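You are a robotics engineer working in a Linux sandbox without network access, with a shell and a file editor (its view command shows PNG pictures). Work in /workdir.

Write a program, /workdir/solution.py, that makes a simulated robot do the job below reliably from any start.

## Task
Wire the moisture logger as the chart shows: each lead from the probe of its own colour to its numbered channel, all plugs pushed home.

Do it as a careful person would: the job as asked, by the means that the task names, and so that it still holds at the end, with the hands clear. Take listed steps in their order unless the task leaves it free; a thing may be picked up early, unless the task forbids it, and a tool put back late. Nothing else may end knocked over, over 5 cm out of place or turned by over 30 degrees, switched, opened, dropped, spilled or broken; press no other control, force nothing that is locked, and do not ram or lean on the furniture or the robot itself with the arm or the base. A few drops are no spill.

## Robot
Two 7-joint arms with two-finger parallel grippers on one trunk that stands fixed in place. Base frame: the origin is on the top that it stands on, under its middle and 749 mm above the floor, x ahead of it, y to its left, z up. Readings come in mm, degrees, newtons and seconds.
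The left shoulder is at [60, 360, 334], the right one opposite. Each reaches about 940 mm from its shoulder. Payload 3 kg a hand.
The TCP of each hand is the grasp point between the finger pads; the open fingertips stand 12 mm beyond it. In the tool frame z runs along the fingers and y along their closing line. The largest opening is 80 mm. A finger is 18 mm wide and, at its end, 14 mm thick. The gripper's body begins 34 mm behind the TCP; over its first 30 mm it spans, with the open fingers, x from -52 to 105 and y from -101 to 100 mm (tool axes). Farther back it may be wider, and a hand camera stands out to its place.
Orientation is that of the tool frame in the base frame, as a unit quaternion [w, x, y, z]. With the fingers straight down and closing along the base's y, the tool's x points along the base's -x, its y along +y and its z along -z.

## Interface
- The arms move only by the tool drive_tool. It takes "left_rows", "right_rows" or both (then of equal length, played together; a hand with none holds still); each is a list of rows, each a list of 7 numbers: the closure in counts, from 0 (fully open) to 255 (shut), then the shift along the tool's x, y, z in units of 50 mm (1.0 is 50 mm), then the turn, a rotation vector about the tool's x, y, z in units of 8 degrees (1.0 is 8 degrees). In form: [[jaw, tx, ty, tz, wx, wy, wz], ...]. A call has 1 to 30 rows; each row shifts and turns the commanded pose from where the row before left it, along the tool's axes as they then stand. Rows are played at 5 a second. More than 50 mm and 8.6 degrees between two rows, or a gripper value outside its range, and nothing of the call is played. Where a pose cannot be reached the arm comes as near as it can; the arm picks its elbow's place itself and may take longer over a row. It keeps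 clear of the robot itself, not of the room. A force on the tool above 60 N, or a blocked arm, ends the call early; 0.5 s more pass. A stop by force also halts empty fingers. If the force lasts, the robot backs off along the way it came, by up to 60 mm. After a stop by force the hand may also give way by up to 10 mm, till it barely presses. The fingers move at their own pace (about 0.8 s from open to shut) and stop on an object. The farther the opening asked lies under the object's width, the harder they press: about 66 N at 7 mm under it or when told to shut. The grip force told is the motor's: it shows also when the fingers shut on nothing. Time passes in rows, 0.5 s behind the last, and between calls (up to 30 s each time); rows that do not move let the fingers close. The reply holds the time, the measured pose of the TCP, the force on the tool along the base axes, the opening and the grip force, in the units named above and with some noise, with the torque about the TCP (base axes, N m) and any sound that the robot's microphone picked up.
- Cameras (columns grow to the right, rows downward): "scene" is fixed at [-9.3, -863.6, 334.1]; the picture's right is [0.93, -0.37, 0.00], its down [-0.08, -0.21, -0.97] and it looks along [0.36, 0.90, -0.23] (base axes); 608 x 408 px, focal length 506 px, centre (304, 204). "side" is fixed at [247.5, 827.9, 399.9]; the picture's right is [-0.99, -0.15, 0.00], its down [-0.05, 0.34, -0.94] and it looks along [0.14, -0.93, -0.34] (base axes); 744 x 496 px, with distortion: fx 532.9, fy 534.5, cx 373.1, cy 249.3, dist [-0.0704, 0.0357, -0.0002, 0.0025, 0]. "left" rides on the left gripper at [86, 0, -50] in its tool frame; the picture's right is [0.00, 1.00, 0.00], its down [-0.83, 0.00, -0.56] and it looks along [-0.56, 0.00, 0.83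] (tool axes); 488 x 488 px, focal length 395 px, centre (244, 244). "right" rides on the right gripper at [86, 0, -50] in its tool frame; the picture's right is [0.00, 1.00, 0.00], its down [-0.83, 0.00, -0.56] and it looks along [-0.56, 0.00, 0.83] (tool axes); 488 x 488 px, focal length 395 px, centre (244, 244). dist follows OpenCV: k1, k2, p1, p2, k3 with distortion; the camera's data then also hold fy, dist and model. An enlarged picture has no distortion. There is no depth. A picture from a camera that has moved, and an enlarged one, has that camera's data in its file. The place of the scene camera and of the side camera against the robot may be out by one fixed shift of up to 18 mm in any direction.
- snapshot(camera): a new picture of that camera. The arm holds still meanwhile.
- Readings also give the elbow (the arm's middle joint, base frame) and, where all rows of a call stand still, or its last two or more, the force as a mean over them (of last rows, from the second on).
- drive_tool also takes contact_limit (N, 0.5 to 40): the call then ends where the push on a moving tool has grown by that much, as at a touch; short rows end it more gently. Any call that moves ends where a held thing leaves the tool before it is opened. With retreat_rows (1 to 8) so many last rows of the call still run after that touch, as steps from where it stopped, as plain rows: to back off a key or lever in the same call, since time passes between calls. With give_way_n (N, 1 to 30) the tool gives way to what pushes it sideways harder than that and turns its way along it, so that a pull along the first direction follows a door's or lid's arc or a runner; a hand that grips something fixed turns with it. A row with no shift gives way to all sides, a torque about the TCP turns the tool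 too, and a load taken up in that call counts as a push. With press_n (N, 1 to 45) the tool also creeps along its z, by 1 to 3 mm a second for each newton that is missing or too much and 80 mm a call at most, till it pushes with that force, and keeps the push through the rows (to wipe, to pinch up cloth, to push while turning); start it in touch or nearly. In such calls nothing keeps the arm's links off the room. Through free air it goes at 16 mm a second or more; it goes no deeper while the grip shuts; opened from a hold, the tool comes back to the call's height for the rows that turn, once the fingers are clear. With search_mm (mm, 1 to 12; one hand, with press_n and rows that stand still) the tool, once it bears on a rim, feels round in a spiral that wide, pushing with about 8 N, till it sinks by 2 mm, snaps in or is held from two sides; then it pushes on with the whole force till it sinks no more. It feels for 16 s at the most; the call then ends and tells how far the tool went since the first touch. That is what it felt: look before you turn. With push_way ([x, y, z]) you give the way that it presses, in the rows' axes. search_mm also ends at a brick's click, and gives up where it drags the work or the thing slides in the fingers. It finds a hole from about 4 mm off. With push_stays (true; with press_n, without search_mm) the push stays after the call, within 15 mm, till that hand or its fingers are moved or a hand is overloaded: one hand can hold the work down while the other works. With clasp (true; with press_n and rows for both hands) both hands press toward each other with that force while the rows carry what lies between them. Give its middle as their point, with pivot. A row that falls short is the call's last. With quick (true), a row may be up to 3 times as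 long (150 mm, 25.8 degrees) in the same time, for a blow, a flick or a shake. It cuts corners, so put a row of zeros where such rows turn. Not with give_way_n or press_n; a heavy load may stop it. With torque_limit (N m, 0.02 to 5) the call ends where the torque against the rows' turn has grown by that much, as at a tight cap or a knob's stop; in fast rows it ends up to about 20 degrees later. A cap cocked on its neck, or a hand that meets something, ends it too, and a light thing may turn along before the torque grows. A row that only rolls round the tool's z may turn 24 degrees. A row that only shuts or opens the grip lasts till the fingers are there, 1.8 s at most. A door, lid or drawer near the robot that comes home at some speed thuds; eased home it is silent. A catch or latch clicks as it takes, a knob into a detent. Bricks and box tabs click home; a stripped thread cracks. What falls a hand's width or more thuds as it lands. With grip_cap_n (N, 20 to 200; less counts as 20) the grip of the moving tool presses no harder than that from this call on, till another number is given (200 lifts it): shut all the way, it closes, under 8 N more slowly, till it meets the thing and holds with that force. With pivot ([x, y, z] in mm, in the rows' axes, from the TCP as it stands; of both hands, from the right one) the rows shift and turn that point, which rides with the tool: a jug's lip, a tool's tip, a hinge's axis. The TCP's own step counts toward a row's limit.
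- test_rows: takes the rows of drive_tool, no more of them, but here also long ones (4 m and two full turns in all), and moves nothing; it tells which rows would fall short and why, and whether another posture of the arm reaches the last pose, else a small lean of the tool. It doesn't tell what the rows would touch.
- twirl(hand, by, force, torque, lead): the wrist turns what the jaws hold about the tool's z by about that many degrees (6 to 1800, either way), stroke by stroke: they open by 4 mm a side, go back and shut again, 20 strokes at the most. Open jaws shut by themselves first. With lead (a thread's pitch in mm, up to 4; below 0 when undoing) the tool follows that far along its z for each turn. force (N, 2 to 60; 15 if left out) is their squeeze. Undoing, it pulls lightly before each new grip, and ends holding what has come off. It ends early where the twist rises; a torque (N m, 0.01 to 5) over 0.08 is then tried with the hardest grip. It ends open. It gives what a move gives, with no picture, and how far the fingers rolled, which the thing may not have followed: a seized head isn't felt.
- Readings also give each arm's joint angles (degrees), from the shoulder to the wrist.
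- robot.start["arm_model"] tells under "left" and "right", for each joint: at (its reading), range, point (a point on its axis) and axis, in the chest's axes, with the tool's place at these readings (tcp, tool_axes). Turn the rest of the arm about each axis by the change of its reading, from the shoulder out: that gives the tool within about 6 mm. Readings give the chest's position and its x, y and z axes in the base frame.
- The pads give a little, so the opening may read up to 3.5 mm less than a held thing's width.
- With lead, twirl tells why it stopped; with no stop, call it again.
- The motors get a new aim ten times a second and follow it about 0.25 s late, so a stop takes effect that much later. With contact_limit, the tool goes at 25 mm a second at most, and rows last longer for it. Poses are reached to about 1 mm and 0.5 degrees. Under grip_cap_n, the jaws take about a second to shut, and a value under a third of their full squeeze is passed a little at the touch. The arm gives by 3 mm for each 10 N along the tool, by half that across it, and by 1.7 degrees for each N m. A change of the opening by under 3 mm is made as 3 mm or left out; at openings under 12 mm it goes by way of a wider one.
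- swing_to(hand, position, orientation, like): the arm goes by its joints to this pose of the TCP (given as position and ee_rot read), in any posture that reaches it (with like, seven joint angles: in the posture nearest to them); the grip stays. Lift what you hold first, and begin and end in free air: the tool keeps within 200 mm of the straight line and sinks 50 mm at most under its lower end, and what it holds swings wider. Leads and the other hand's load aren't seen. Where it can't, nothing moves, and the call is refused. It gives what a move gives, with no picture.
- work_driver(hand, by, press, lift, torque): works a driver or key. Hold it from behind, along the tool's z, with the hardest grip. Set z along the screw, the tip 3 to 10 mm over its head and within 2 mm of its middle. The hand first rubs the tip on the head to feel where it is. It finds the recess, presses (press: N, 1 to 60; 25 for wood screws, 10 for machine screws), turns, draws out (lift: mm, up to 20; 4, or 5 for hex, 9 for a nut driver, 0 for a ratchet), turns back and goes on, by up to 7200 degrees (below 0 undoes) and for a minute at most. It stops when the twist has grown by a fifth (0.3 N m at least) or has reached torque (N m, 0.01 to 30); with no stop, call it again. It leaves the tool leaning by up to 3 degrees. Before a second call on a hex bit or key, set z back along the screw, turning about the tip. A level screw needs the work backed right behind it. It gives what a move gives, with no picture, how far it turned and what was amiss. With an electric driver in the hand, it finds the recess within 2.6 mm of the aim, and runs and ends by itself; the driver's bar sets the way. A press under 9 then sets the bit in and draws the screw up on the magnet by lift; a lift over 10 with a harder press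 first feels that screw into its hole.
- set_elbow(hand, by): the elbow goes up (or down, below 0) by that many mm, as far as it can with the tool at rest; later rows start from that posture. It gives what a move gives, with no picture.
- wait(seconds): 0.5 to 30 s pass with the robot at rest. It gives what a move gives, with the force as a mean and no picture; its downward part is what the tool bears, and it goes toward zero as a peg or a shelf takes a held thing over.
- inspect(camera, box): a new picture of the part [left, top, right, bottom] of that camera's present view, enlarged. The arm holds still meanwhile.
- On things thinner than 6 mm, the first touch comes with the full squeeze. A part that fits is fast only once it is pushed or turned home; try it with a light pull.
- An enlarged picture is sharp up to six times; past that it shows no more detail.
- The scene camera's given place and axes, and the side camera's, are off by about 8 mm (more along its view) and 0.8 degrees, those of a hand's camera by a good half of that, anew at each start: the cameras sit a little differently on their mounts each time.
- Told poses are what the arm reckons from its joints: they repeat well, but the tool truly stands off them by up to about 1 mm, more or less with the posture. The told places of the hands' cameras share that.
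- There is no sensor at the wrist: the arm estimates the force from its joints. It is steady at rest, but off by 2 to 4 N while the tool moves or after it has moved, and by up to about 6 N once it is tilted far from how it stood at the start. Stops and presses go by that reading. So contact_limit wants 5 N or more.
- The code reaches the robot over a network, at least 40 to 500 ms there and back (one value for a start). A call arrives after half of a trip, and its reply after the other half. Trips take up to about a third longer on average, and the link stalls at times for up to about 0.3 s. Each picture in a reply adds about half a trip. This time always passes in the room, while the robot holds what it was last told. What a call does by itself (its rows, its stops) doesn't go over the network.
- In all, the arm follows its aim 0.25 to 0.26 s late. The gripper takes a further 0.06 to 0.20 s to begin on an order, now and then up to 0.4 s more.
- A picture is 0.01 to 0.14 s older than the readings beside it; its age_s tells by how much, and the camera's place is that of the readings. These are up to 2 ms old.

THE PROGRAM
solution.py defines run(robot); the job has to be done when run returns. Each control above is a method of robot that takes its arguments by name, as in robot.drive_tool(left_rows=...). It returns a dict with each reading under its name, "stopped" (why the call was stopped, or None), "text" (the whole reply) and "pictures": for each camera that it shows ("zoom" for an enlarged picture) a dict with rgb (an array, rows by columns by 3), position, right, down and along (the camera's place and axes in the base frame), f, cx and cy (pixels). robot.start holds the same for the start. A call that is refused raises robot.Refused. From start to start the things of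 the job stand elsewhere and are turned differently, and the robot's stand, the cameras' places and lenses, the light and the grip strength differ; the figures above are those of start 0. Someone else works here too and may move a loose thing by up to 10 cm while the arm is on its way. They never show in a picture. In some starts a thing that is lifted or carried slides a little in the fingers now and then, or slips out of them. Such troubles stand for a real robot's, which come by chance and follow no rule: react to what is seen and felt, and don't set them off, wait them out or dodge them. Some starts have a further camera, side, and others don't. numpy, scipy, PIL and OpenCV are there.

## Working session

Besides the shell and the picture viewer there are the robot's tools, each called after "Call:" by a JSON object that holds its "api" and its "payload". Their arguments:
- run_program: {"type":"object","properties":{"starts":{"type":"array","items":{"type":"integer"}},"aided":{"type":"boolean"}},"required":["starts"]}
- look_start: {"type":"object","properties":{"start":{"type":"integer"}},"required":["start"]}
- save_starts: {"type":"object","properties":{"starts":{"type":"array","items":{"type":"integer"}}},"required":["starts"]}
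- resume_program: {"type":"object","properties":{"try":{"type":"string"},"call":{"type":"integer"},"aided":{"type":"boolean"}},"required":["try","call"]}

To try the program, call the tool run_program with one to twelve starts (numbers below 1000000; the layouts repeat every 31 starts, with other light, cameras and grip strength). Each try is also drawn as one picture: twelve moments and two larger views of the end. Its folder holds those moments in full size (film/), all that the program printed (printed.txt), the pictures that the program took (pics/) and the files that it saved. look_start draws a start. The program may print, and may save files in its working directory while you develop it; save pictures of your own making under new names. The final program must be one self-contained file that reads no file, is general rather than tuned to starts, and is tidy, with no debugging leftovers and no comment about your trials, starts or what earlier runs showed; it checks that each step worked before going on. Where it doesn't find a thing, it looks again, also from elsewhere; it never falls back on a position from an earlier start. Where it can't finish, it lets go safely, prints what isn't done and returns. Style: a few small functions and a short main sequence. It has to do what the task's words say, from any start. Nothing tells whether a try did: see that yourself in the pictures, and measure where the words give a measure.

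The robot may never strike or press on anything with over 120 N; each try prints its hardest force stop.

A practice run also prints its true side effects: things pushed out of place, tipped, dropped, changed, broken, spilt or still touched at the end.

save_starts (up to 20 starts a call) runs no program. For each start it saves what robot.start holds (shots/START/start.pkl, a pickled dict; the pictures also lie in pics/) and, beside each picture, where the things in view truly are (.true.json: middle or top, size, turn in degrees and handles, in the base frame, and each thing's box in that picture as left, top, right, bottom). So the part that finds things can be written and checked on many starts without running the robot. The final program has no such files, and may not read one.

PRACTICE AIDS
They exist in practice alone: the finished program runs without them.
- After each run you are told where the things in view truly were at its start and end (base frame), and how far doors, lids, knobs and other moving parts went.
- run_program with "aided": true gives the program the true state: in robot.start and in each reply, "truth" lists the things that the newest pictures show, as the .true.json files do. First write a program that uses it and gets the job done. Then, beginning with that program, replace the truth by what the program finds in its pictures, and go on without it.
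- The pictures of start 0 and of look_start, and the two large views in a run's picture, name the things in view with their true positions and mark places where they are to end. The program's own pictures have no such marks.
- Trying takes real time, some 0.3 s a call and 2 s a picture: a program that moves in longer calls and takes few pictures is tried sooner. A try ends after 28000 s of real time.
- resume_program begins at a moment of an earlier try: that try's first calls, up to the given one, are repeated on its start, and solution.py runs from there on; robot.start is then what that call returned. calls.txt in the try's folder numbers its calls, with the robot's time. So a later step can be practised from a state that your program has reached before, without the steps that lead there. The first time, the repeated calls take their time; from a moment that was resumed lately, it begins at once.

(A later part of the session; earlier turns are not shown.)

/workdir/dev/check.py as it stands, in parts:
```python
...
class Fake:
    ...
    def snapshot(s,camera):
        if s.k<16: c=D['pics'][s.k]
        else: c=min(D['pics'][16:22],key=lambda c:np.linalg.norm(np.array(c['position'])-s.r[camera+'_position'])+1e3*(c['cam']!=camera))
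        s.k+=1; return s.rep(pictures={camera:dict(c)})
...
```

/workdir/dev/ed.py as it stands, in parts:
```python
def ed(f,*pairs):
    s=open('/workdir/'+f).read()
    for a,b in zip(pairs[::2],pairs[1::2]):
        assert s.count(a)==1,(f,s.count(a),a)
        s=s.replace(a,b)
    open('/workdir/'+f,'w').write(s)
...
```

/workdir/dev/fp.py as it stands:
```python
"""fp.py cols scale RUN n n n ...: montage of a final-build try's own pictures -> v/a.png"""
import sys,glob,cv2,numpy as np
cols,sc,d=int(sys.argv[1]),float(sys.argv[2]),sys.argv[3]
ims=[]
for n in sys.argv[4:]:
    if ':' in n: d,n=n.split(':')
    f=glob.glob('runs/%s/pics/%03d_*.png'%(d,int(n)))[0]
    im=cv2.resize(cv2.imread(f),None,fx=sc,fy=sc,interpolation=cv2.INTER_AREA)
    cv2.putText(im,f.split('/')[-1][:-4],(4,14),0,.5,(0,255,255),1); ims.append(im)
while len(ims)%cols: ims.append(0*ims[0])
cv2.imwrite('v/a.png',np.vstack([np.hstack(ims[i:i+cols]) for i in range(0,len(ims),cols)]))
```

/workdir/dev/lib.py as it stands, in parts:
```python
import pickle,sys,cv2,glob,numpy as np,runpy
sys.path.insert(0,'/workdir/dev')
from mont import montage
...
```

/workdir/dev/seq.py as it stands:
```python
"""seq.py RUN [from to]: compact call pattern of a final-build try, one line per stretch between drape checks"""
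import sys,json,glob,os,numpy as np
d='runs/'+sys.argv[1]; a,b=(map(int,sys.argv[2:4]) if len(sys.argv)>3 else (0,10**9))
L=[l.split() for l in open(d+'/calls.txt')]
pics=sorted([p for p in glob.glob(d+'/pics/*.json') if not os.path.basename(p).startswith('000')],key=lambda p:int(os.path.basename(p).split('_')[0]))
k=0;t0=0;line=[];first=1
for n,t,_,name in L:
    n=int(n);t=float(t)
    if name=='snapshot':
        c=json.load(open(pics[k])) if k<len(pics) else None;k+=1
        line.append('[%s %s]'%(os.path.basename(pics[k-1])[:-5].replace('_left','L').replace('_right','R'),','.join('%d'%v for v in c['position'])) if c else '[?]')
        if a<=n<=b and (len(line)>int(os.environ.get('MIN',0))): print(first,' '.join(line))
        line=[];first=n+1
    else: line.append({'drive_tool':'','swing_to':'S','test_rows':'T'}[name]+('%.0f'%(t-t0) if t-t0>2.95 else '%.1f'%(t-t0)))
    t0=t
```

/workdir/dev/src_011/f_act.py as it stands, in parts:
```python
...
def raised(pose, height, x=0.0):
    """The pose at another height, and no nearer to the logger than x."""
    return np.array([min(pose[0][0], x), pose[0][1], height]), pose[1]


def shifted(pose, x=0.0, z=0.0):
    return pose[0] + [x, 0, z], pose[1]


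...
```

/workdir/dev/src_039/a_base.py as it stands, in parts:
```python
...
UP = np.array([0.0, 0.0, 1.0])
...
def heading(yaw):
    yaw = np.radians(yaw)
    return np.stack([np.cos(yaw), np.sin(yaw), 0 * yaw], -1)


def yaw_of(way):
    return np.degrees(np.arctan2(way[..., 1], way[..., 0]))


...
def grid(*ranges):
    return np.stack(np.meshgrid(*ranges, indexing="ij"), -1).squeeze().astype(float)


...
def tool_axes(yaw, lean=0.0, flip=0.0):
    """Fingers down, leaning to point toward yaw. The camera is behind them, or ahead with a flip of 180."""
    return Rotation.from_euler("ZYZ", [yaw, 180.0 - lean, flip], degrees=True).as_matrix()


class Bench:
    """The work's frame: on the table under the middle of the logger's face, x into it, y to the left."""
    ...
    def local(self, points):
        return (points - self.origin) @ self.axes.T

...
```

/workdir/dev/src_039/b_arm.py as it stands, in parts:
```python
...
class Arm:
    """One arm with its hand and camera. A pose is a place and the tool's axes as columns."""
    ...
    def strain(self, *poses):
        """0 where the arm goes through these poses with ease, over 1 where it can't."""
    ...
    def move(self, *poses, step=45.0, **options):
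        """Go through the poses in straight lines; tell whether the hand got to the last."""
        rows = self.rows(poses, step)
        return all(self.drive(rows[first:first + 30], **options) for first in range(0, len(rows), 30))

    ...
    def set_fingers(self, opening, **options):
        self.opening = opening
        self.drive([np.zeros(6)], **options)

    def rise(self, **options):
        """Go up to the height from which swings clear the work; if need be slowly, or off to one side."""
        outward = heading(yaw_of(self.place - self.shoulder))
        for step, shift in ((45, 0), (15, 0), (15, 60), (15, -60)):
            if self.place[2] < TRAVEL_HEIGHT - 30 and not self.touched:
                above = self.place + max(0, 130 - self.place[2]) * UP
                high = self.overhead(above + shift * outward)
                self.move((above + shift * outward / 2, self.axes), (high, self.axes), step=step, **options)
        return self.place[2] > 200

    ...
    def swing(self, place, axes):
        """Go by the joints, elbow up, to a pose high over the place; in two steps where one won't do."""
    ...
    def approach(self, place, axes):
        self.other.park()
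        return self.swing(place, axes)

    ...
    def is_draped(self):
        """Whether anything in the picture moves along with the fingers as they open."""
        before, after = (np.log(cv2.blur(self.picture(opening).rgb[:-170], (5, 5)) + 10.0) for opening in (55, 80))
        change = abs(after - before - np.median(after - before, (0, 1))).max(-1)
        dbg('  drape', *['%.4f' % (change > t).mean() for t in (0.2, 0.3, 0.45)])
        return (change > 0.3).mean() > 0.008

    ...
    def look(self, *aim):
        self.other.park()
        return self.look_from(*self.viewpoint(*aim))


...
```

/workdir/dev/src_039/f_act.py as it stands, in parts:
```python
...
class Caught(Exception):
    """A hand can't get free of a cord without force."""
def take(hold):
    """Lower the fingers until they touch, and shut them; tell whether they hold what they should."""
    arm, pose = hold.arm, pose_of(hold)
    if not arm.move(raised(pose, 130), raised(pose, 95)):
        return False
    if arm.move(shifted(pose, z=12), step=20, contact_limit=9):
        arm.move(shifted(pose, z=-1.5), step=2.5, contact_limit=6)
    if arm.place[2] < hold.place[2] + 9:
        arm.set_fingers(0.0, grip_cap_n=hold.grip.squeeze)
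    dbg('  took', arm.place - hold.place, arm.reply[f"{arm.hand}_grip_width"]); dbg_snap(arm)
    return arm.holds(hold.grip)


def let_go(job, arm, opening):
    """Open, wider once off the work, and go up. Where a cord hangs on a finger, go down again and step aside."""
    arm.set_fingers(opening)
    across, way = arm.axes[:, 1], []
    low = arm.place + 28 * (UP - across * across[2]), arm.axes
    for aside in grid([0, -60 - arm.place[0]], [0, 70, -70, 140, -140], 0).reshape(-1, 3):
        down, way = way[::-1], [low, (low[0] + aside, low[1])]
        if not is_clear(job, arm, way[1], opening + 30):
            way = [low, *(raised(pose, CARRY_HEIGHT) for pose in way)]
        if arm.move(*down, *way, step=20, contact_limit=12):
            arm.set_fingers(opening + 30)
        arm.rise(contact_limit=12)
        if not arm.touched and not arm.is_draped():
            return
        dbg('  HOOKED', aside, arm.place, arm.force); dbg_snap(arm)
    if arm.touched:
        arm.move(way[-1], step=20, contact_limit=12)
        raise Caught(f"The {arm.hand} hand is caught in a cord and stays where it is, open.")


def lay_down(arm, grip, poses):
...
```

View /workdir/v/a.png

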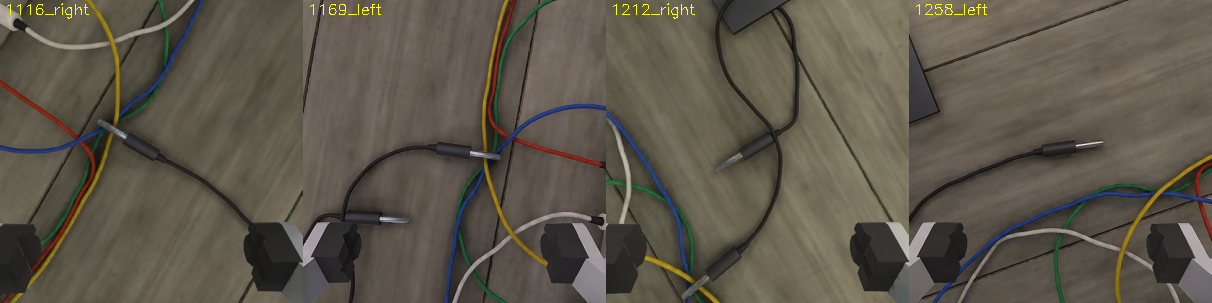

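Call:
{"api": "resume_program", "payload": {"try": "039_start3111", "call": 1622}}

```text
start 3111: the program ran to its end; ended at 3875 s after 0 calls; force stops 1, the hardest at 104 N; side effects: none; picture: runs/042_start3111/film.png
truly, at the start (base frame, mm): red lead middle [401.0, -17.0, -1.0]; red plug middle [406.0, 251.0, 3.0], turned -1.0 degrees; red plug middle [395.0, -285.0, 3.0], turned 178.0 degrees; yellow lead middle [180.0, -10.0, 0.0]; yellow plug middle [303.0, 207.0, 3.0], turned 178.0 degrees; yellow plug middle [157.0, -257.0, 3.0], turned 26.0 degrees; green lead middle [424.0, -134.0, -1.0]; green plug middle [433.0, 132.0, 3.0], turned -170.0 degrees; green plug middle [379.0, -396.0, 3.0], turned -14.0 degrees; blue lead middle [316.0, -140.0, 0.0]; blue plug middle [310.0, 102.0, 3.0], turned -131.0 degrees; blue plug middle [269.0, -395.0, 3.0], turned 5.0 degrees; white lead middle [340.0, -54.0, -1.0]; white plug middle [350.0, 214.0, 3.0], turned -2.0 degrees; white plug middle [329.0, -322.0, 3.0], turned 177.0 degrees; black lead middle [193.0, -81.0, -1.0]
truly, at the end (base frame, mm): red lead middle [347.0, 88.0, 17.0]; red plug middle [458.0, 261.0, 44.0], turned -92.0 degrees; red plug middle [447.0, -67.0, 44.0], turned -92.0 degrees; yellow lead middle [338.0, 11.0, 19.0]; yellow plug middle [455.0, 171.0, 44.0], turned 89.0 degrees; yellow plug middle [444.0, -162.0, 44.0], turned 88.0 degrees; green lead middle [337.0, -63.0, 15.0]; green plug middle [452.0, 81.0, 44.0], turned 88.0 degrees; green plug middle [443.0, -210.0, 44.0], turned -93.0 degrees; blue lead middle [332.0, -184.0, 20.0]; blue plug middle [449.0, -19.0, 44.0], turned 88.0 degrees; blue plug middle [438.0, -359.0, 44.0],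 turned 88.0 degrees; white lead middle [357.0, -275.0, 19.0]; white plug middle [446.0, -115.0, 44.0], turned 87.0 degrees; white plug middle [435.0, -448.0, 44.0], turned 88.0 degrees; black lead middle [322.0, -399.0, 14.0]
taken
```

Call:
{"api": "resume_program", "payload": {"try": "039_start3111", "call": 1145}}

```text
start 3111: the program ran to its end; ended at 2783 s after 0 calls; force stops 1, the hardest at 104 N; side effects: mp black lead a is still touched; picture: runs/043_start3111/film.png
truly, at the start (base frame, mm): red lead middle [401.0, -17.0, -1.0]; red plug middle [406.0, 251.0, 3.0], turned -1.0 degrees; red plug middle [395.0, -285.0, 3.0], turned 178.0 degrees; yellow lead middle [180.0, -10.0, 0.0]; yellow plug middle [303.0, 207.0, 3.0], turned 178.0 degrees; yellow plug middle [157.0, -257.0, 3.0], turned 26.0 degrees; green lead middle [424.0, -134.0, -1.0]; green plug middle [433.0, 132.0, 3.0], turned -170.0 degrees; green plug middle [379.0, -396.0, 3.0], turned -14.0 degrees; blue lead middle [316.0, -140.0, 0.0]; blue plug middle [310.0, 102.0, 3.0], turned -131.0 degrees; blue plug middle [269.0, -395.0, 3.0], turned 5.0 degrees; white lead middle [340.0, -54.0, -1.0]; white plug middle [350.0, 214.0, 3.0], turned -2.0 degrees; white plug middle [329.0, -322.0, 3.0], turned 177.0 degrees; black lead middle [193.0, -81.0, -1.0]
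truly, at the end (base frame, mm): red lead middle [347.0, 88.0, 16.0]; red plug middle [458.0, 261.0, 44.0], turned -92.0 degrees; red plug middle [447.0, -67.0, 44.0], turned -92.0 degrees; yellow lead middle [339.0, 11.0, 18.0]; yellow plug middle [455.0, 171.0, 44.0], turned 88.0 degrees; yellow plug middle [444.0, -162.0, 44.0], turned 88.0 degrees; green lead middle [337.0, -63.0, 14.0]; green plug middle [452.0, 81.0, 44.0], turned 87.0 degrees; green plug middle [443.0, -211.0, 44.0], turned -93.0 degrees; blue lead middle [332.0, -183.0, 19.0]; blue plug middle [449.0, -19.0, 44.0], turned 88.0 degrees; blue plug middle [438.0, -358.0, 44.0], turned 88.0 degrees; white lead middle [357.0, -277.0, 18.0]; white plug middle [446.0, -115.0, 44.0], turned 86.0 degrees; white plug middle [435.0, -448.0, 44.0], turned 88.0 degrees; black lead middle [164.0, -193.0, 3.0]
t: 2783.0
left_position: [390.0, 348.8, 723.8]
left_ee_rot: [0.0, 0.016, 1.0, 0.0]
left_ft_force: [1.2, -0.8, -0.8]
left_mean force: [1.43, -0.74, -0.95]
left_torque: [0.1, 0.11, -0.12]
left_grip_width: 80.0
left_grip_force: 0.1
left_joint angles: [1.4, -21.7, 0.3, 79.8, 0.2, 121.9, 0.0]
left_elbow: [20.1, 360.9, 658.1]
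right_position: [201.1, -154.4, 11.0]
right_ee_rot: [-0.136, 0.012, 0.991, 0.001]
right_ft_force: [-1.6, 0.2, 1.7]
right_mean force: [-1.12, -1.37, 3.21]
right_torque: [-0.09, -0.31, 0.15]
right_grip_width: 13.0
right_grip_force: 22.0
right_joint angles: [17.1, 17.1, 34.8, 170.6, 29.3, 5.5, 23.5]
right_elbow: [197.0, -269.0, 615.9]
right joints allow a turn about the tool's z of: [120.0, -300.0]
chest position: [-0.1, -0.0, 333.9]
chest axes: [[1.0, 0.0, 0.0001], [0.0, 1.0, 0.0], [-0.0001, 0.0, 1.0]]
stops so far: 1, the hardest at 104 N
```

Call:
{"api": "resume_program", "payload": {"try": "039_start3111", "call": 1144}}

```text
start 3111: the program ran to its end; ended at 2782 s after 0 calls; force stops 1, the hardest at 104 N; side effects: none; picture: runs/044_start3111/film.png
truly, at the start (base frame, mm): red lead middle [401.0, -17.0, -1.0]; red plug middle [406.0, 251.0, 3.0], turned -1.0 degrees; red plug middle [395.0, -285.0, 3.0], turned 178.0 degrees; yellow lead middle [180.0, -10.0, 0.0]; yellow plug middle [303.0, 207.0, 3.0], turned 178.0 degrees; yellow plug middle [157.0, -257.0, 3.0], turned 26.0 degrees; green lead middle [424.0, -134.0, -1.0]; green plug middle [433.0, 132.0, 3.0], turned -170.0 degrees; green plug middle [379.0, -396.0, 3.0], turned -14.0 degrees; blue lead middle [316.0, -140.0, 0.0]; blue plug middle [310.0, 102.0, 3.0], turned -131.0 degrees; blue plug middle [269.0, -395.0, 3.0], turned 5.0 degrees; white lead middle [340.0, -54.0, -1.0]; white plug middle [350.0, 214.0, 3.0], turned -2.0 degrees; white plug middle [329.0, -322.0, 3.0], turned 177.0 degrees; black lead middle [193.0, -81.0, -1.0]
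truly, at the end (base frame, mm): red lead middle [347.0, 88.0, 16.0]; red plug middle [458.0, 261.0, 44.0], turned -92.0 degrees; red plug middle [447.0, -67.0, 44.0], turned -92.0 degrees; yellow lead middle [339.0, 11.0, 18.0]; yellow plug middle [455.0, 171.0, 44.0], turned 88.0 degrees; yellow plug middle [444.0, -162.0, 44.0], turned 88.0 degrees; green lead middle [337.0, -63.0, 14.0]; green plug middle [452.0, 81.0, 44.0], turned 87.0 degrees; green plug middle [443.0, -211.0, 44.0], turned -93.0 degrees; blue lead middle [332.0, -183.0, 19.0]; blue plug middle [449.0, -19.0, 44.0], turned 88.0 degrees; blue plug middle [438.0, -358.0, 44.0], turned 88.0 degrees; white lead middle [357.0, -277.0, 18.0]; white plug middle [446.0, -115.0, 44.0], turned 86.0 degrees; white plug middle [435.0, -448.0, 44.0], turned 88.0 degrees; black lead middle [164.0, -193.0, 3.0]
t: 2781.0
left_position: [390.0, 348.8, 723.9]
left_ee_rot: [0.0, 0.016, 1.0, 0.0]
left_ft_force: [1.1, -1.6, -0.7]
left_torque: [0.16, 0.09, -0.13]
left_grip_width: 80.0
left_grip_force: 0.1
left_joint angles: [1.4, -21.7, 0.3, 79.8, 0.2, 121.9, 0.0]
left_elbow: [19.9, 361.0, 658.1]
right_position: [201.2, -154.4, 10.7]
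right_ee_rot: [-0.135, 0.012, 0.991, 0.002]
right_ft_force: [-0.7, 0.1, 0.3]
right_torque: [0.09, -0.15, 0.23]
right_grip_width: 21.5
right_grip_force: 0.1
right_joint angles: [17.1, 17.2, 34.8, 170.7, 29.3, 5.2, 23.5]
right_elbow: [198.1, -267.9, 616.1]
right joints allow a turn about the tool's z of: [120.0, -300.0]
chest position: [-0.1, -0.0, 333.9]
chest axes: [[1.0, 0.0, 0.0], [0.0, 1.0, 0.0], [0.0, 0.0, 1.0]]
stops so far: 1, the hardest at 104 N
stopped in row 6 (right hand): the force on the tool passed its limit at 104 N (the readings are from after the stop); the commanded pose is now the measured one
```

```bash
cd /workdir
cat src/a_base.py src/b_arm.py | grep -v '^ *dbg' > solution.py && cat >> solution.py <<'EOF'

import re, collections
def run(robot):
    bench = Bench()
    arms = [Arm(robot, "left", bench), Arm(robot, "right", bench)]
    arms[0].other, arms[1].other = arms[1], arms[0]
    rng = np.random.default_rng(int(abs(arms[0].place).sum() * 10))
    arm = arms[1]; arms[0].move((np.array([400., 400, 400]), arms[0].axes))
    arm.opening = 21
    arm.swing(np.array([300., -560, 300]), tool_axes(0))
    arm.move((np.array([300., -560, 60]), tool_axes(0)))
    arm.move((np.array([300., -560, -10]), tool_axes(0)), step=2.5, contact_limit=6)
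    table = arm.place[2] - 12
    res = collections.defaultdict(list); dz = collections.defaultdict(list)
    for k in range(20):
        axes = tool_axes(rng.uniform(-90, 0), rng.choice([0, 8, 16, -16]))
        place = np.array([rng.uniform(280, 340), rng.uniform(-620, -560), table + abs(axes[2]) @ [9, 0, 12]])
        arm.move((arm.place + 30 * UP, arm.axes), (place + 30 * UP, axes))
        for step in (4.9, 2.5, 1.0) * 4:
            arm.move((place + rng.uniform(5, 7) * UP + step * UP * 2, axes))
            arm.move((place - rng.uniform(1, 2.5) * UP, axes), step=step, contact_limit=6)
            m = re.search(r"passed its limit at (\d+)", arm.reply["text"])
            res[step].append(int(m.group(1)) if m else 0); dz[step].append(arm.place[2] - place[2])
    for s in res: print(s, len(res[s]), sorted(v for v in res[s] if v), np.mean(dz[s]).round(2))
    arm.move((arm.place + 100 * UP, arm.axes))
    axes = tool_axes(23.4); arm.opening = 55
    def say(tag):
        print(tag, arm.place.round(), arm.reply["right_joint angles"], [l[:300] for l in arm.reply["text"].split("\n") if not l.startswith(("left", "right", "chest", "t:", "stops so"))])
    arm.swing(np.array([287., 12, 340]), axes)
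    arm.move((np.array([280., -126, 57]), axes)); say("low")
    print("shoulder", arm.shoulder)
    arm.move((np.array([270., -270, 50]), axes), step=20, contact_limit=12); say("aside")
    arm.set_fingers(75); say("open")
    outward = heading(yaw_of(arm.place - arm.shoulder))
    arm.move((arm.place + 70 * UP, axes), contact_limit=12); say("up")
    arm.move((arm.place + 70 * UP + 30 * outward, axes), contact_limit=12); say("upout")
EOF
```

```text
(no output)
```

Call:
{"api": "run_program", "payload": {"starts": [3105,3111,3102,3104], "aided": true}}

```text
start 3105: the program ran to its end; ended at 901 s after 513 calls; force stops 13, the hardest at 60 N; side effects: none; picture: runs/045_start3105/film.png
truly, at the start (base frame, mm): red lead middle [448.0, -112.0, 1.0]; red plug middle [461.0, 156.0, 5.0], turned 0.0 degrees; red plug middle [445.0, -379.0, 5.0], turned -177.0 degrees; yellow lead middle [194.0, 95.0, 1.0]; yellow plug middle [242.0, 332.0, 5.0], turned -149.0 degrees; yellow plug middle [140.0, -150.0, 5.0], turned 16.0 degrees; green lead middle [418.0, 5.0, 1.0]; green plug middle [474.0, 257.0, 5.0], turned 148.0 degrees; green plug middle [409.0, -262.0, 5.0], turned -4.0 degrees; blue lead middle [299.0, -3.0, 1.0]; blue plug middle [345.0, 240.0, 5.0], turned 139.0 degrees; blue plug middle [253.0, -252.0, 5.0], turned -34.0 degrees; white lead middle [346.0, -103.0, 1.0]; white plug middle [326.0, 156.0, 5.0], turned 16.0 degrees; white plug middle [342.0, -359.0, 5.0], turned -151.0 degrees; black lead middle [266.0, 123.0, 2.0]
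truly, at the end (base frame, mm): red lead middle [448.0, -112.0, 1.0]; red plug middle [461.0, 156.0, 5.0], turned 0.0 degrees; red plug middle [445.0, -379.0, 5.0], turned -177.0 degrees; yellow lead middle [194.0, 95.0, 1.0]; yellow plug middle [242.0, 332.0, 5.0], turned -149.0 degrees; yellow plug middle [140.0, -150.0, 5.0], turned 16.0 degrees; green lead middle [418.0, 5.0, 1.0]; green plug middle [474.0, 257.0, 5.0], turned 148.0 degrees; green plug middle [409.0, -262.0, 5.0], turned -4.0 degrees; blue lead middle [299.0, -3.0, 1.0]; blue plug middle [345.0, 240.0, 5.0], turned 139.0 degrees; blue plug middle [253.0, -252.0, 5.0], turned -34.0 degrees; white lead middle [346.0, -103.0, 1.0]; white plug middle [326.0, 156.0, 5.0], turned 16.0 degrees; white plug middle [342.0, -359.0, 5.0], turned -151.0 degrees; black lead middle [266.0, 123.0, 2.0]
4.9 80 [60, 60, 60, 60, 60, 60, 60, 60, 60] 0.19
2.5 80 [60, 60, 60] 0.14
1.0 80 [60] 0.14
low [ 281. -126.   56.] [48.0, 6.6, -1.0, 168.5, 0.9, 4.8, 22.8] []
shoulder [  60.  -360.   334.1]
aside [ 271. -269.   50.] [72.4, 6.7, -25.8, 173.5, 84.1, 2.9, -60.8] []
open [ 271. -269.   49.] [72.4, 6.7, -25.8, 173.5, 84.1, 2.9, -60.7] []
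up [ 271. -269.   49.] [72.4, 6.7, -25.8, 173.5, 84.1, 2.9, -60.7] []
upout [ 271. -270.   50.] [81.0, 6.9, -34.2, 173.7, 83.8, 3.8, -60.1] []

start 3111: the program ran to its end; ended at 930 s after 512 calls; force stops 3, the hardest at 60 N; side effects: none; picture: runs/045_start3111/film.png
truly, at the start (base frame, mm): red lead middle [401.0, -17.0, -1.0]; red plug middle [406.0, 251.0, 3.0], turned -1.0 degrees; red plug middle [395.0, -285.0, 3.0], turned 178.0 degrees; yellow lead middle [180.0, -10.0, 0.0]; yellow plug middle [303.0, 207.0, 3.0], turned 178.0 degrees; yellow plug middle [157.0, -257.0, 3.0], turned 26.0 degrees; green lead middle [424.0, -134.0, -1.0]; green plug middle [433.0, 132.0, 3.0], turned -170.0 degrees; green plug middle [379.0, -396.0, 3.0], turned -14.0 degrees; blue lead middle [316.0, -140.0, 0.0]; blue plug middle [310.0, 102.0, 3.0], turned -131.0 degrees; blue plug middle [269.0, -395.0, 3.0], turned 5.0 degrees; white lead middle [340.0, -54.0, -1.0]; white plug middle [350.0, 214.0, 3.0], turned -2.0 degrees; white plug middle [329.0, -322.0, 3.0], turned 177.0 degrees; black lead middle [193.0, -81.0, -1.0]
truly, at the end (base frame, mm): red lead middle [401.0, -17.0, -1.0]; red plug middle [406.0, 251.0, 3.0], turned -1.0 degrees; red plug middle [395.0, -285.0, 3.0], turned 178.0 degrees; yellow lead middle [180.0, -10.0, 0.0]; yellow plug middle [303.0, 207.0, 3.0], turned 178.0 degrees; yellow plug middle [157.0, -257.0, 3.0], turned 26.0 degrees; green lead middle [424.0, -134.0, -1.0]; green plug middle [433.0, 132.0, 3.0], turned -170.0 degrees; green plug middle [379.0, -396.0, 3.0], turned -14.0 degrees; blue lead middle [316.0, -140.0, 0.0]; blue plug middle [310.0, 102.0, 3.0], turned -131.0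 degrees; blue plug middle [269.0, -395.0, 3.0], turned 5.0 degrees; white lead middle [340.0, -54.0, -1.0]; white plug middle [350.0, 214.0, 3.0], turned -2.0 degrees; white plug middle [329.0, -322.0, 3.0], turned 177.0 degrees; black lead middle [193.0, -81.0, -1.0]
4.9 80 [60, 60, 60] -0.16
2.5 80 [] -0.19
1.0 80 [] -0.26
low [ 278. -126.   56.] [49.6, 6.3, -1.6, 168.6, 3.7, 5.3, 21.1] []
shoulder [  59.9 -360.   333.9]
aside [ 270. -269.   50.] [79.8, 6.4, -33.3, 174.2, 81.2, 3.9, -58.1] []
open [ 270. -269.   50.] [79.4, 6.7, -32.7, 173.6, 84.7, 3.9, -61.4] []
up [ 270. -269.   50.] [79.4, 6.7, -32.7, 173.6, 84.7, 3.9, -61.4] []
upout [ 271. -268.   51.] [85.1, 6.8, -38.2, 173.8, 83.7, 4.5, -60.2] []

start 3102: the program ran to its end; ended at 857 s after 515 calls; force stops 3, the hardest at 60 N; side effects: none; picture: runs/045_start3102/film.png
truly, at the start (base frame, mm): red lead middle [357.0, -50.0, -2.0]; red plug middle [342.0, 209.0, 3.0], turned -179.0 degrees; red plug middle [320.0, -308.0, 3.0], turned 177.0 degrees; yellow lead middle [178.0, -45.0, -2.0]; yellow plug middle [179.0, 152.0, 3.0], turned 130.0 degrees; yellow plug middle [179.0, -261.0, 3.0], turned -47.0 degrees; green lead middle [463.0, -44.0, -2.0]; green plug middle [451.0, 218.0, 3.0], turned 173.0 degrees; green plug middle [424.0, -302.0, 3.0], turned -27.0 degrees; blue lead middle [307.0, -72.0, -2.0]; blue plug middle [309.0, 179.0, 3.0], turned -166.0 degrees; blue plug middle [266.0, -319.0, 3.0], turned 11.0 degrees; white lead middle [424.0, -86.0, -1.0]; white plug middle [399.0, 147.0, 3.0], turned 35.0 degrees; white plug middle [394.0, -338.0, 3.0], turned -162.0 degrees; black lead middle [242.0, -194.0, -2.0]
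truly, at the end (base frame, mm): red lead middle [357.0, -50.0, -2.0]; red plug middle [342.0, 209.0, 3.0], turned -179.0 degrees; red plug middle [320.0, -308.0, 3.0], turned 177.0 degrees; yellow lead middle [178.0, -45.0, -2.0]; yellow plug middle [179.0, 152.0, 3.0], turned 130.0 degrees; yellow plug middle [179.0, -261.0, 3.0], turned -47.0 degrees; green lead middle [463.0, -44.0, -2.0]; green plug middle [451.0, 218.0, 3.0], turned 173.0 degrees; green plug middle [424.0, -302.0, 3.0], turned -27.0 degrees; blue lead middle [307.0, -72.0, -2.0]; blue plug middle [309.0, 179.0, 3.0], turned -166.0 degrees; blue plug middle [266.0, -319.0, 3.0], turned 11.0 degrees; white lead middle [424.0, -86.0, -1.0]; white plug middle [399.0, 147.0, 3.0], turned 35.0 degrees; white plug middle [394.0, -338.0, 3.0], turned -162.0 degrees; black lead middle [242.0, -194.0, -2.0]
4.9 80 [60, 60] 0.42
2.5 80 [60] 0.5
1.0 80 [] 0.14
low [ 281. -126.   57.] [48.4, 6.4, -1.0, 168.4, 3.0, 5.2, 20.7] []
shoulder [  59.9 -360.   333.9]
aside [ 270. -269.   50.] [89.6, 8.1, -41.5, 173.5, 86.3, 5.0, -61.2] []
open [ 270. -270.   50.] [89.6, 8.2, -41.5, 173.5, 86.2, 5.0, -61.1] []
up [ 270. -270.   50.] [89.6, 8.2, -41.5, 173.5, 86.2, 5.0, -61.1] []
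upout [ 270. -269.   51.] [97.9, 9.0, -49.4, 173.6, 85.8, 6.4, -60.2] []

start 3104: the program ran to its end; ended at 833 s after 512 calls; force stops 7, the hardest at 60 N; side effects: none; picture: runs/045_start3104/film.png
truly, at the start (base frame, mm): red lead middle [308.0, -32.0, -2.0]; red plug middle [269.0, 215.0, 14.0], turned 40.0 degrees; red plug middle [295.0, -296.0, 0.0], turned -178.0 degrees; yellow lead middle [224.0, -31.0, -4.0]; yellow plug middle [185.0, 212.0, 0.0], turned -129.0 degrees; yellow plug middle [161.0, -289.0, 0.0], turned -21.0 degrees; green lead middle [408.0, -26.0, -4.0]; green plug middle [392.0, 215.0, 0.0], turned 158.0 degrees; green plug middle [412.0, -277.0, 0.0], turned 2.0 degrees; blue lead middle [317.0, -35.0, -1.0]; blue plug middle [306.0, 216.0, 0.0], turned -170.0 degrees; blue plug middle [231.0, -277.0, 0.0], turned -17.0 degrees; white lead middle [346.0, 63.0, -4.0]; white plug middle [365.0, 330.0, 0.0], turned -4.0 degrees; white plug middle [324.0, -204.0, 0.0], turned 175.0 degrees; black lead middle [243.0, -70.0, -4.0]
truly, at the end (base frame, mm): red lead middle [308.0, -32.0, -2.0]; red plug middle [269.0, 215.0, 14.0], turned 40.0 degrees; red plug middle [295.0, -296.0, 0.0], turned -178.0 degrees; yellow lead middle [224.0, -31.0, -4.0]; yellow plug middle [185.0, 212.0, 0.0], turned -129.0 degrees; yellow plug middle [161.0, -289.0, 0.0], turned -21.0 degrees; green lead middle [408.0, -26.0, -4.0]; green plug middle [392.0, 215.0, 0.0], turned 158.0 degrees; green plug middle [412.0, -277.0, 0.0], turned 2.0 degrees; blue lead middle [317.0, -35.0, -1.0]; blue plug middle [306.0, 216.0, 0.0], turned -170.0 degrees; blue plug middle [231.0, -277.0, 0.0], turned -17.0 degrees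; white lead middle [346.0, 63.0, -4.0]; white plug middle [365.0, 330.0, 0.0], turned -4.0 degrees; white plug middle [324.0, -204.0, 0.0], turned 175.0 degrees; black lead middle [243.0, -70.0, -4.0]
4.9 80 [60, 60, 60, 60, 60] -0.03
2.5 80 [60, 60] -0.05
1.0 80 [] -0.04
low [ 280. -127.   58.] [48.5, 6.0, -1.3, 168.8, 2.6, 5.0, 21.4] []
shoulder [  60.  -359.9  333.9]
aside [ 271. -270.   50.] [87.5, 7.5, -40.4, 173.9, 82.5, 4.8, -58.9] []
open [ 271. -270.   50.] [87.5, 7.5, -40.3, 173.9, 82.5, 4.8, -58.8] []
up [ 271. -270.   50.] [87.5, 7.5, -40.3, 173.9, 82.5, 4.8, -58.8] []
upout [ 271. -269.   50.] [95.6, 8.7, -47.8, 173.7, 83.5, 6.4, -59.1] []
```

```bash
cd /workdir
cat > /tmp/e2.py <<'EOF'
import sys; sys.path.insert(0,'/workdir/dev')
from ed import *
ed('src/b_arm.py','''    def rise(self, **options):
''','''    def lower(self, place, axes):
        """Go down until the pose or a touch, ever more slowly so that the touch is no blow."""
        return all(self.move((place + height * UP, axes), step=step, contact_limit=limit)
                   for height, step, limit in ((18, 20, 9), (5, 1.5, 6), (0, 0.6, 6))
                   if self.place[2] > place[2] + height + 1)

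    def rise(self, **options):
''')
ed('src/f_act.py','''    if arm.move(shifted(pose, z=12), step=20, contact_limit=9):
        arm.move(shifted(pose, z=-1.5), step=2.5, contact_limit=6)
''','''    arm.lower(*shifted(pose, z=-1.5))
''',
'''    for aside in grid([0, -60 - arm.place[0]], [0, 70, -70, 140, -140], 0).reshape(-1, 3):
''','''    for aside in grid([0, -60 - arm.place[0]], [0, 70, -70, 140, -140], 0).reshape(-1, 3):
        if aside.any() and arm.strain(raised((low[0] + aside, low[1]), CARRY_HEIGHT)) > 1:
            continue
''',
'''        raise Caught(f"The {arm.hand} hand is caught in a cord and stays where it is, open.")
''','''        raise Caught(f"The {arm.hand} hand is caught in a cord and stays where it is, open.")
    shed_from_camera(arm)
''',
'''def let_go(job, arm, opening):
''','''def shed_from_camera(arm):
    """Tip the camera down and draw it over the table, so that a lead that hangs on it stays behind."""
    way = [(np.array([-240.0, -arm.side * y, 170]), tool_axes(-90 * arm.side, 80)) for y in (60, 330)]
    if arm.approach(*way[0]):
        arm.move(*way, contact_limit=12)
        arm.rise(contact_limit=12)


def let_go(job, arm, opening):
''')
EOF
python3 /tmp/e2.py
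cat src/*.py | grep -v '^ *dbg' > solution.py && cat >> solution.py <<'EOF'

def run(robot):
    bench = Bench((479, -37.4, -1.5), -3.2)
    arms = [Arm(robot, "left", bench), Arm(robot, "right", bench)]
    arms[0].other, arms[1].other = arms[1], arms[0]
    Arm.shoulder = property(lambda s: s.bench.local(np.array([60., 360 * s.side, 334])))
    arms[0].parked = True
    arm = arms[1]
    def say(tag):
        print(tag, arm.place.round(), arm.reply["right_joint angles"], arm.reply["right_elbow"], [l[:200] for l in arm.reply["text"].split("\n") if not l.startswith(("left_", "right_", "right joints", "chest", "t:", "stops so"))])
        arm.robot.snapshot(camera="scene")
    move = Arm.move
    def spy(self, *poses, **k):
        say("before")
        for p in poses:
            r = move(self, p, **k); say("move")
        return r
    Arm.move = spy
    print(arm.is_draped())
    shed_from_camera(arm)
    print(arm.is_draped())
    Arm.move = move
    arm.look([-215, 150, 0], 440, 90, -34)
EOF
```

```text
(no output)
```

Call:
{"api": "resume_program", "payload": {"try": "039_start3105", "call": 486}}

```text
start 3105: the program ran to its end; ended at 1367 s after 22 calls; force stops 0; side effects: none; picture: runs/046_start3105/film.png
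truly, at the start (base frame, mm): red lead middle [448.0, -112.0, 1.0]; red plug middle [461.0, 156.0, 5.0], turned 0.0 degrees; red plug middle [445.0, -379.0, 5.0], turned -177.0 degrees; yellow lead middle [194.0, 95.0, 1.0]; yellow plug middle [242.0, 332.0, 5.0], turned -149.0 degrees; yellow plug middle [140.0, -150.0, 5.0], turned 16.0 degrees; green lead middle [418.0, 5.0, 1.0]; green plug middle [474.0, 257.0, 5.0], turned 148.0 degrees; green plug middle [409.0, -262.0, 5.0], turned -4.0 degrees; blue lead middle [299.0, -3.0, 1.0]; blue plug middle [345.0, 240.0, 5.0], turned 139.0 degrees; blue plug middle [253.0, -252.0, 5.0], turned -34.0 degrees; white lead middle [346.0, -103.0, 1.0]; white plug middle [326.0, 156.0, 5.0], turned 16.0 degrees; white plug middle [342.0, -359.0, 5.0], turned -151.0 degrees; black lead middle [266.0, 123.0, 2.0]
truly, at the end (base frame, mm): red lead middle [212.0, -150.0, 17.0]; red plug middle [283.0, 4.0, 6.0], turned 1.0 degrees; red plug middle [231.0, -70.0, 11.0], turned -147.0 degrees; yellow lead middle [194.0, 95.0, 1.0]; yellow plug middle [242.0, 333.0, 6.0], turned -149.0 degrees; yellow plug middle [140.0, -150.0, 6.0], turned 17.0 degrees; green lead middle [421.0, 42.0, 1.0]; green plug middle [489.0, 299.0, 6.0], turned 168.0 degrees; green plug middle [412.0, -219.0, 6.0], turned 10.0 degrees; blue lead middle [265.0, -63.0, 3.0]; blue plug middle [299.0, 188.0, 6.0], turned 146.0 degrees; blue plug middle [287.0, -327.0, 6.0], turned -8.0 degrees; white lead middle [225.0, -80.0, 5.0]; white plug middle [169.0, 180.0, 6.0], turned -169.0 degrees; white plug middle [320.0, -327.0, 6.0], turned 17.0 degrees; black lead middle [249.0, 134.0, 5.0]
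True
before [-240.   60.  340.] [61.9, -31.9, -3.0, 164.1, 135.2, 39.5, -149.5] [17.8, -446.8, 646.0] []
move [-240.   60.  170.] [56.4, 2.7, -3.9, 164.6, 143.6, 69.7, -172.3] [118.0, -282.0, 646.0] []
move [-240.  329.  169.] [68.3, 30.0, 2.1, 117.0, 157.8, 48.3, -168.4] [142.2, -145.8, 566.0] []
before [-240.  329.  169.] [68.3, 30.0, 2.1, 117.0, 157.8, 48.3, -168.4] [142.2, -145.8, 566.0] []
move [-239.  329.  169.] [68.3, 30.0, 2.1, 117.0, 157.8, 48.3, -168.4] [141.9, -146.1, 567.0] []
move [-153.  245.  340.] [60.6, 4.3, -0.4, 127.4, 135.6, 39.3, -147.4] [112.9, -267.9, 643.0] []
False
```

View /workdir/runs/046_start3105/film.png

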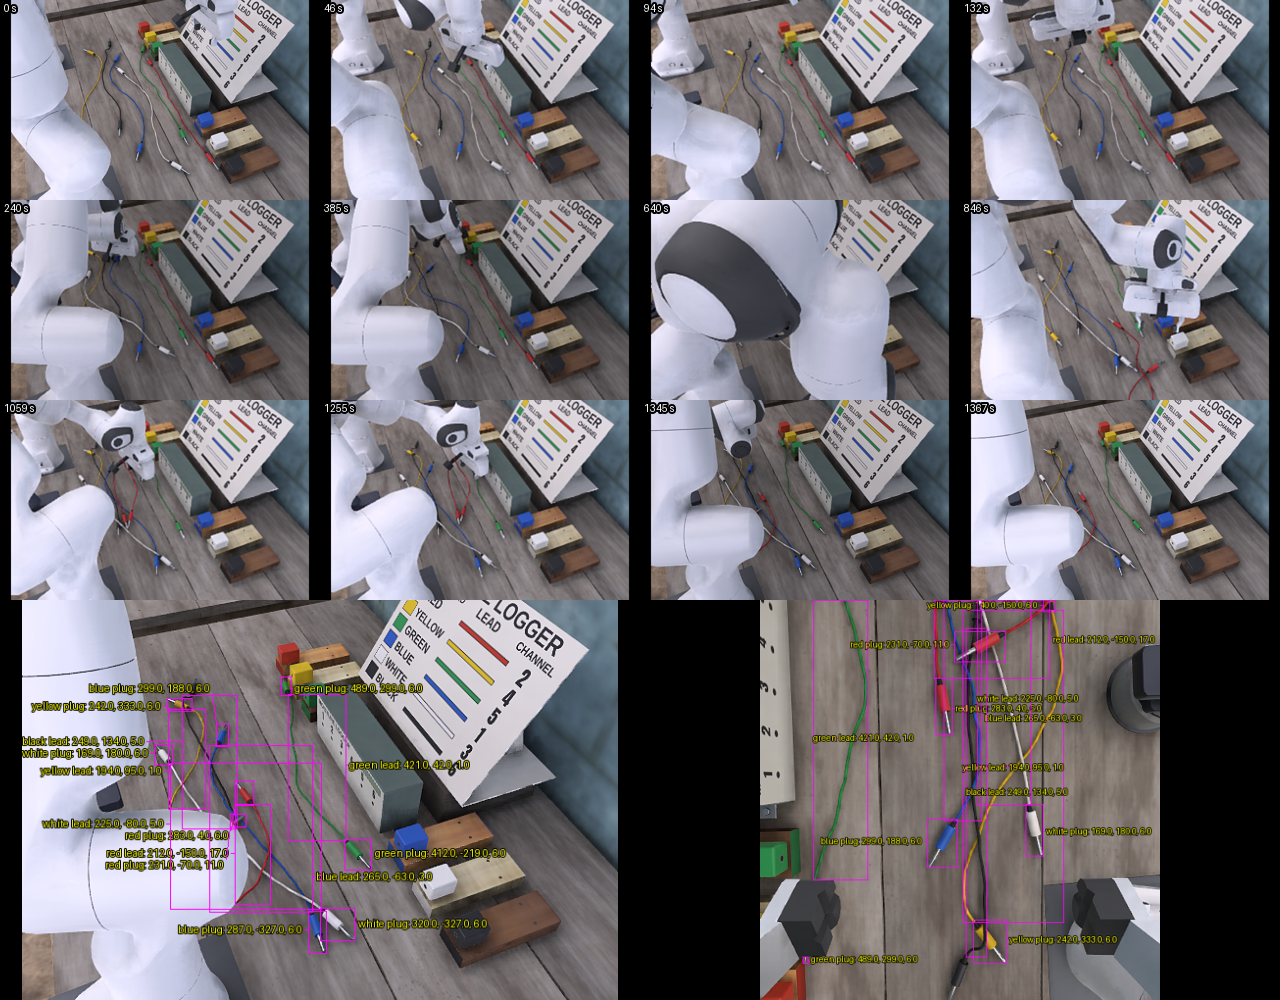

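```bash
cd /workdir; ls runs/046_start3105/pics/*.png | sed 's/.*\///' | tr '\n' ' '
```

```text
547_right.png 549_right.png 552_scene.png 554_scene.png 556_scene.png 557_scene.png 559_scene.png 561_scene.png 563_right.png 565_right.png 568_right.png 
```

```bash
cd /workdir && cat > /tmp/e3.py <<'EOF'
import sys; sys.path.insert(0,'/workdir/dev')
from ed import *
for f in ('src/f_act.py','solution.py'):
    ed(f,'''    way = [(np.array([-240.0, -arm.side * y, 170]), tool_axes(-90 * arm.side, 80)) for y in (60, 330)]
''','''    way = [(np.array([-220.0, arm.side * y, 170]), tool_axes(90 * arm.side, lean))
           for y, lean in ((-60, 0), (0, 80), (180, 80), (0, 0))]
''')
EOF
python3 /tmp/e3.py
```

```text
(no output)
```

Call:
{"api": "resume_program", "payload": {"try": "039_start3105", "call": 486}}

```text
start 3105: the program ran to its end; ended at 1376 s after 26 calls; force stops 0; side effects: mp red lead is still touched; picture: runs/047_start3105/film.png
truly, at the start (base frame, mm): red lead middle [448.0, -112.0, 1.0]; red plug middle [461.0, 156.0, 5.0], turned 0.0 degrees; red plug middle [445.0, -379.0, 5.0], turned -177.0 degrees; yellow lead middle [194.0, 95.0, 1.0]; yellow plug middle [242.0, 332.0, 5.0], turned -149.0 degrees; yellow plug middle [140.0, -150.0, 5.0], turned 16.0 degrees; green lead middle [418.0, 5.0, 1.0]; green plug middle [474.0, 257.0, 5.0], turned 148.0 degrees; green plug middle [409.0, -262.0, 5.0], turned -4.0 degrees; blue lead middle [299.0, -3.0, 1.0]; blue plug middle [345.0, 240.0, 5.0], turned 139.0 degrees; blue plug middle [253.0, -252.0, 5.0], turned -34.0 degrees; white lead middle [346.0, -103.0, 1.0]; white plug middle [326.0, 156.0, 5.0], turned 16.0 degrees; white plug middle [342.0, -359.0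, 5.0], turned -151.0 degrees; black lead middle [266.0, 123.0, 2.0]
truly, at the end (base frame, mm): red lead middle [298.0, 135.0, 348.0]; red plug middle [284.0, 121.0, 181.0], turned -88.0 degrees; red plug middle [326.0, 140.0, 223.0], turned 137.0 degrees; yellow lead middle [194.0, 95.0, 1.0]; yellow plug middle [242.0, 333.0, 6.0], turned -149.0 degrees; yellow plug middle [140.0, -150.0, 5.0], turned 16.0 degrees; green lead middle [443.0, 37.0, 1.0]; green plug middle [489.0, 301.0, 5.0], turned 172.0 degrees; green plug middle [411.0, -228.0, 6.0], turned -5.0 degrees; blue lead middle [268.0, -63.0, 3.0]; blue plug middle [300.0, 188.0, 5.0], turned 145.0 degrees; blue plug middle [288.0, -327.0, 6.0], turned -9.0 degrees; white lead middle [227.0, -80.0, 6.0]; white plug middle [171.0, 180.0, 6.0], turned -169.0 degrees; white plug middle [323.0, -328.0, 6.0], turned 18.0 degrees; black lead middle [250.0, 134.0, 5.0]
True
before [-220.   60.  340.] [88.5, -19.8, -24.0, 136.9, -9.0, 61.9, -196.9] [92.8, -396.8, 657.0] []
move [-219.   61.  170.] [88.4, -1.2, -25.8, 148.1, -0.9, 32.5, -203.0] [98.0, -293.0, 652.0] []
move [-221.    0.  171.] [90.6, 39.0, -22.6, 105.5, -12.0, 113.9, -201.5] [89.2, -101.8, 532.0] []
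move [-218. -180.  171.] [89.2, 18.2, -26.5, 141.8, -21.4, 97.3, -195.6] [98.9, -192.1, 611.0] []
move [-220.    0.  170.] [90.0, -10.8, -32.6, 157.4, -11.1, 32.3, -199.5] [104.2, -351.1, 657.1] []
before [-220.    0.  170.] [90.0, -10.8, -32.6, 157.4, -11.1, 32.3, -199.5] [104.2, -351.1, 657.1] []
move [-220.    0.  170.] [89.9, -10.8, -32.5, 157.5, -11.2, 32.0, -199.3] [104.2, -351.1, 657.1] []
move [-220.    0.  340.] [87.2, -31.2, -25.5, 145.5, -14.6, 63.9, -195.3] [90.9, -462.0, 643.1] []
True
```

```bash
cd /workdir; ls runs/047_start3105/pics/*scene.png | sed 's/.*\///' | tr '\n' ' '; python3 dev/fp.py 3 0.8 046_start3105 552 554 556 047_start3105:554 556 558
```

```text
552_scene.png 554_scene.png 556_scene.png 558_scene.png 560_scene.png 561_scene.png 563_scene.png 565_scene.png 
```

View /workdir/v/a.png

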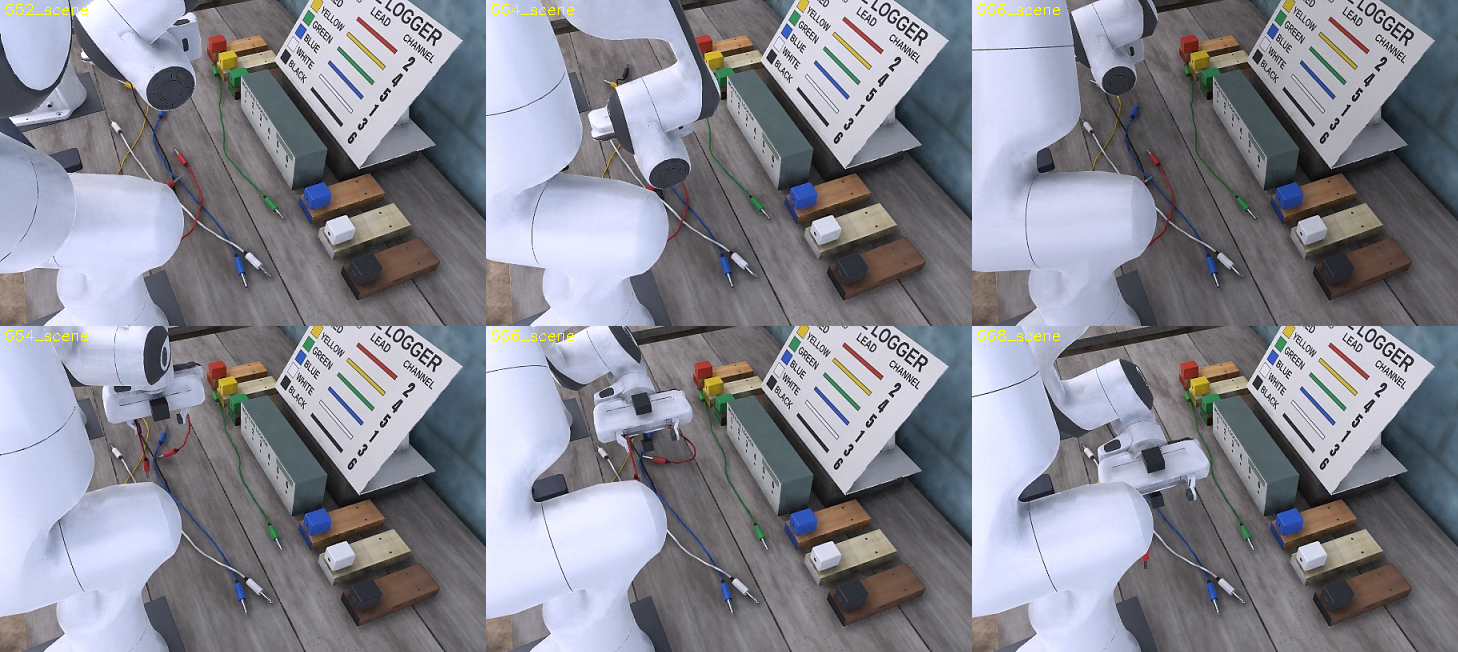

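```bash
cd /workdir && cat > /tmp/e3.py <<'EOF'
import sys; sys.path.insert(0,'/workdir/dev')
from ed import *
for f in ('src/f_act.py','solution.py'):
    ed(f,'''    way = [(np.array([-220.0, arm.side * y, 170]), tool_axes(90 * arm.side, lean))
           for y, lean in ((-60, 0), (0, 80), (180, 80), (0, 0))]
''','''    way = [(np.array([-220.0, arm.side * y, z]), tool_axes(90 * arm.side, lean))
           for y, z, lean in ((-60, 200, 0), (0, 260, 125), (230, 260, 125), (0, 260, 0))]
''')
EOF
python3 /tmp/e3.py
```

```text
(no output)
```

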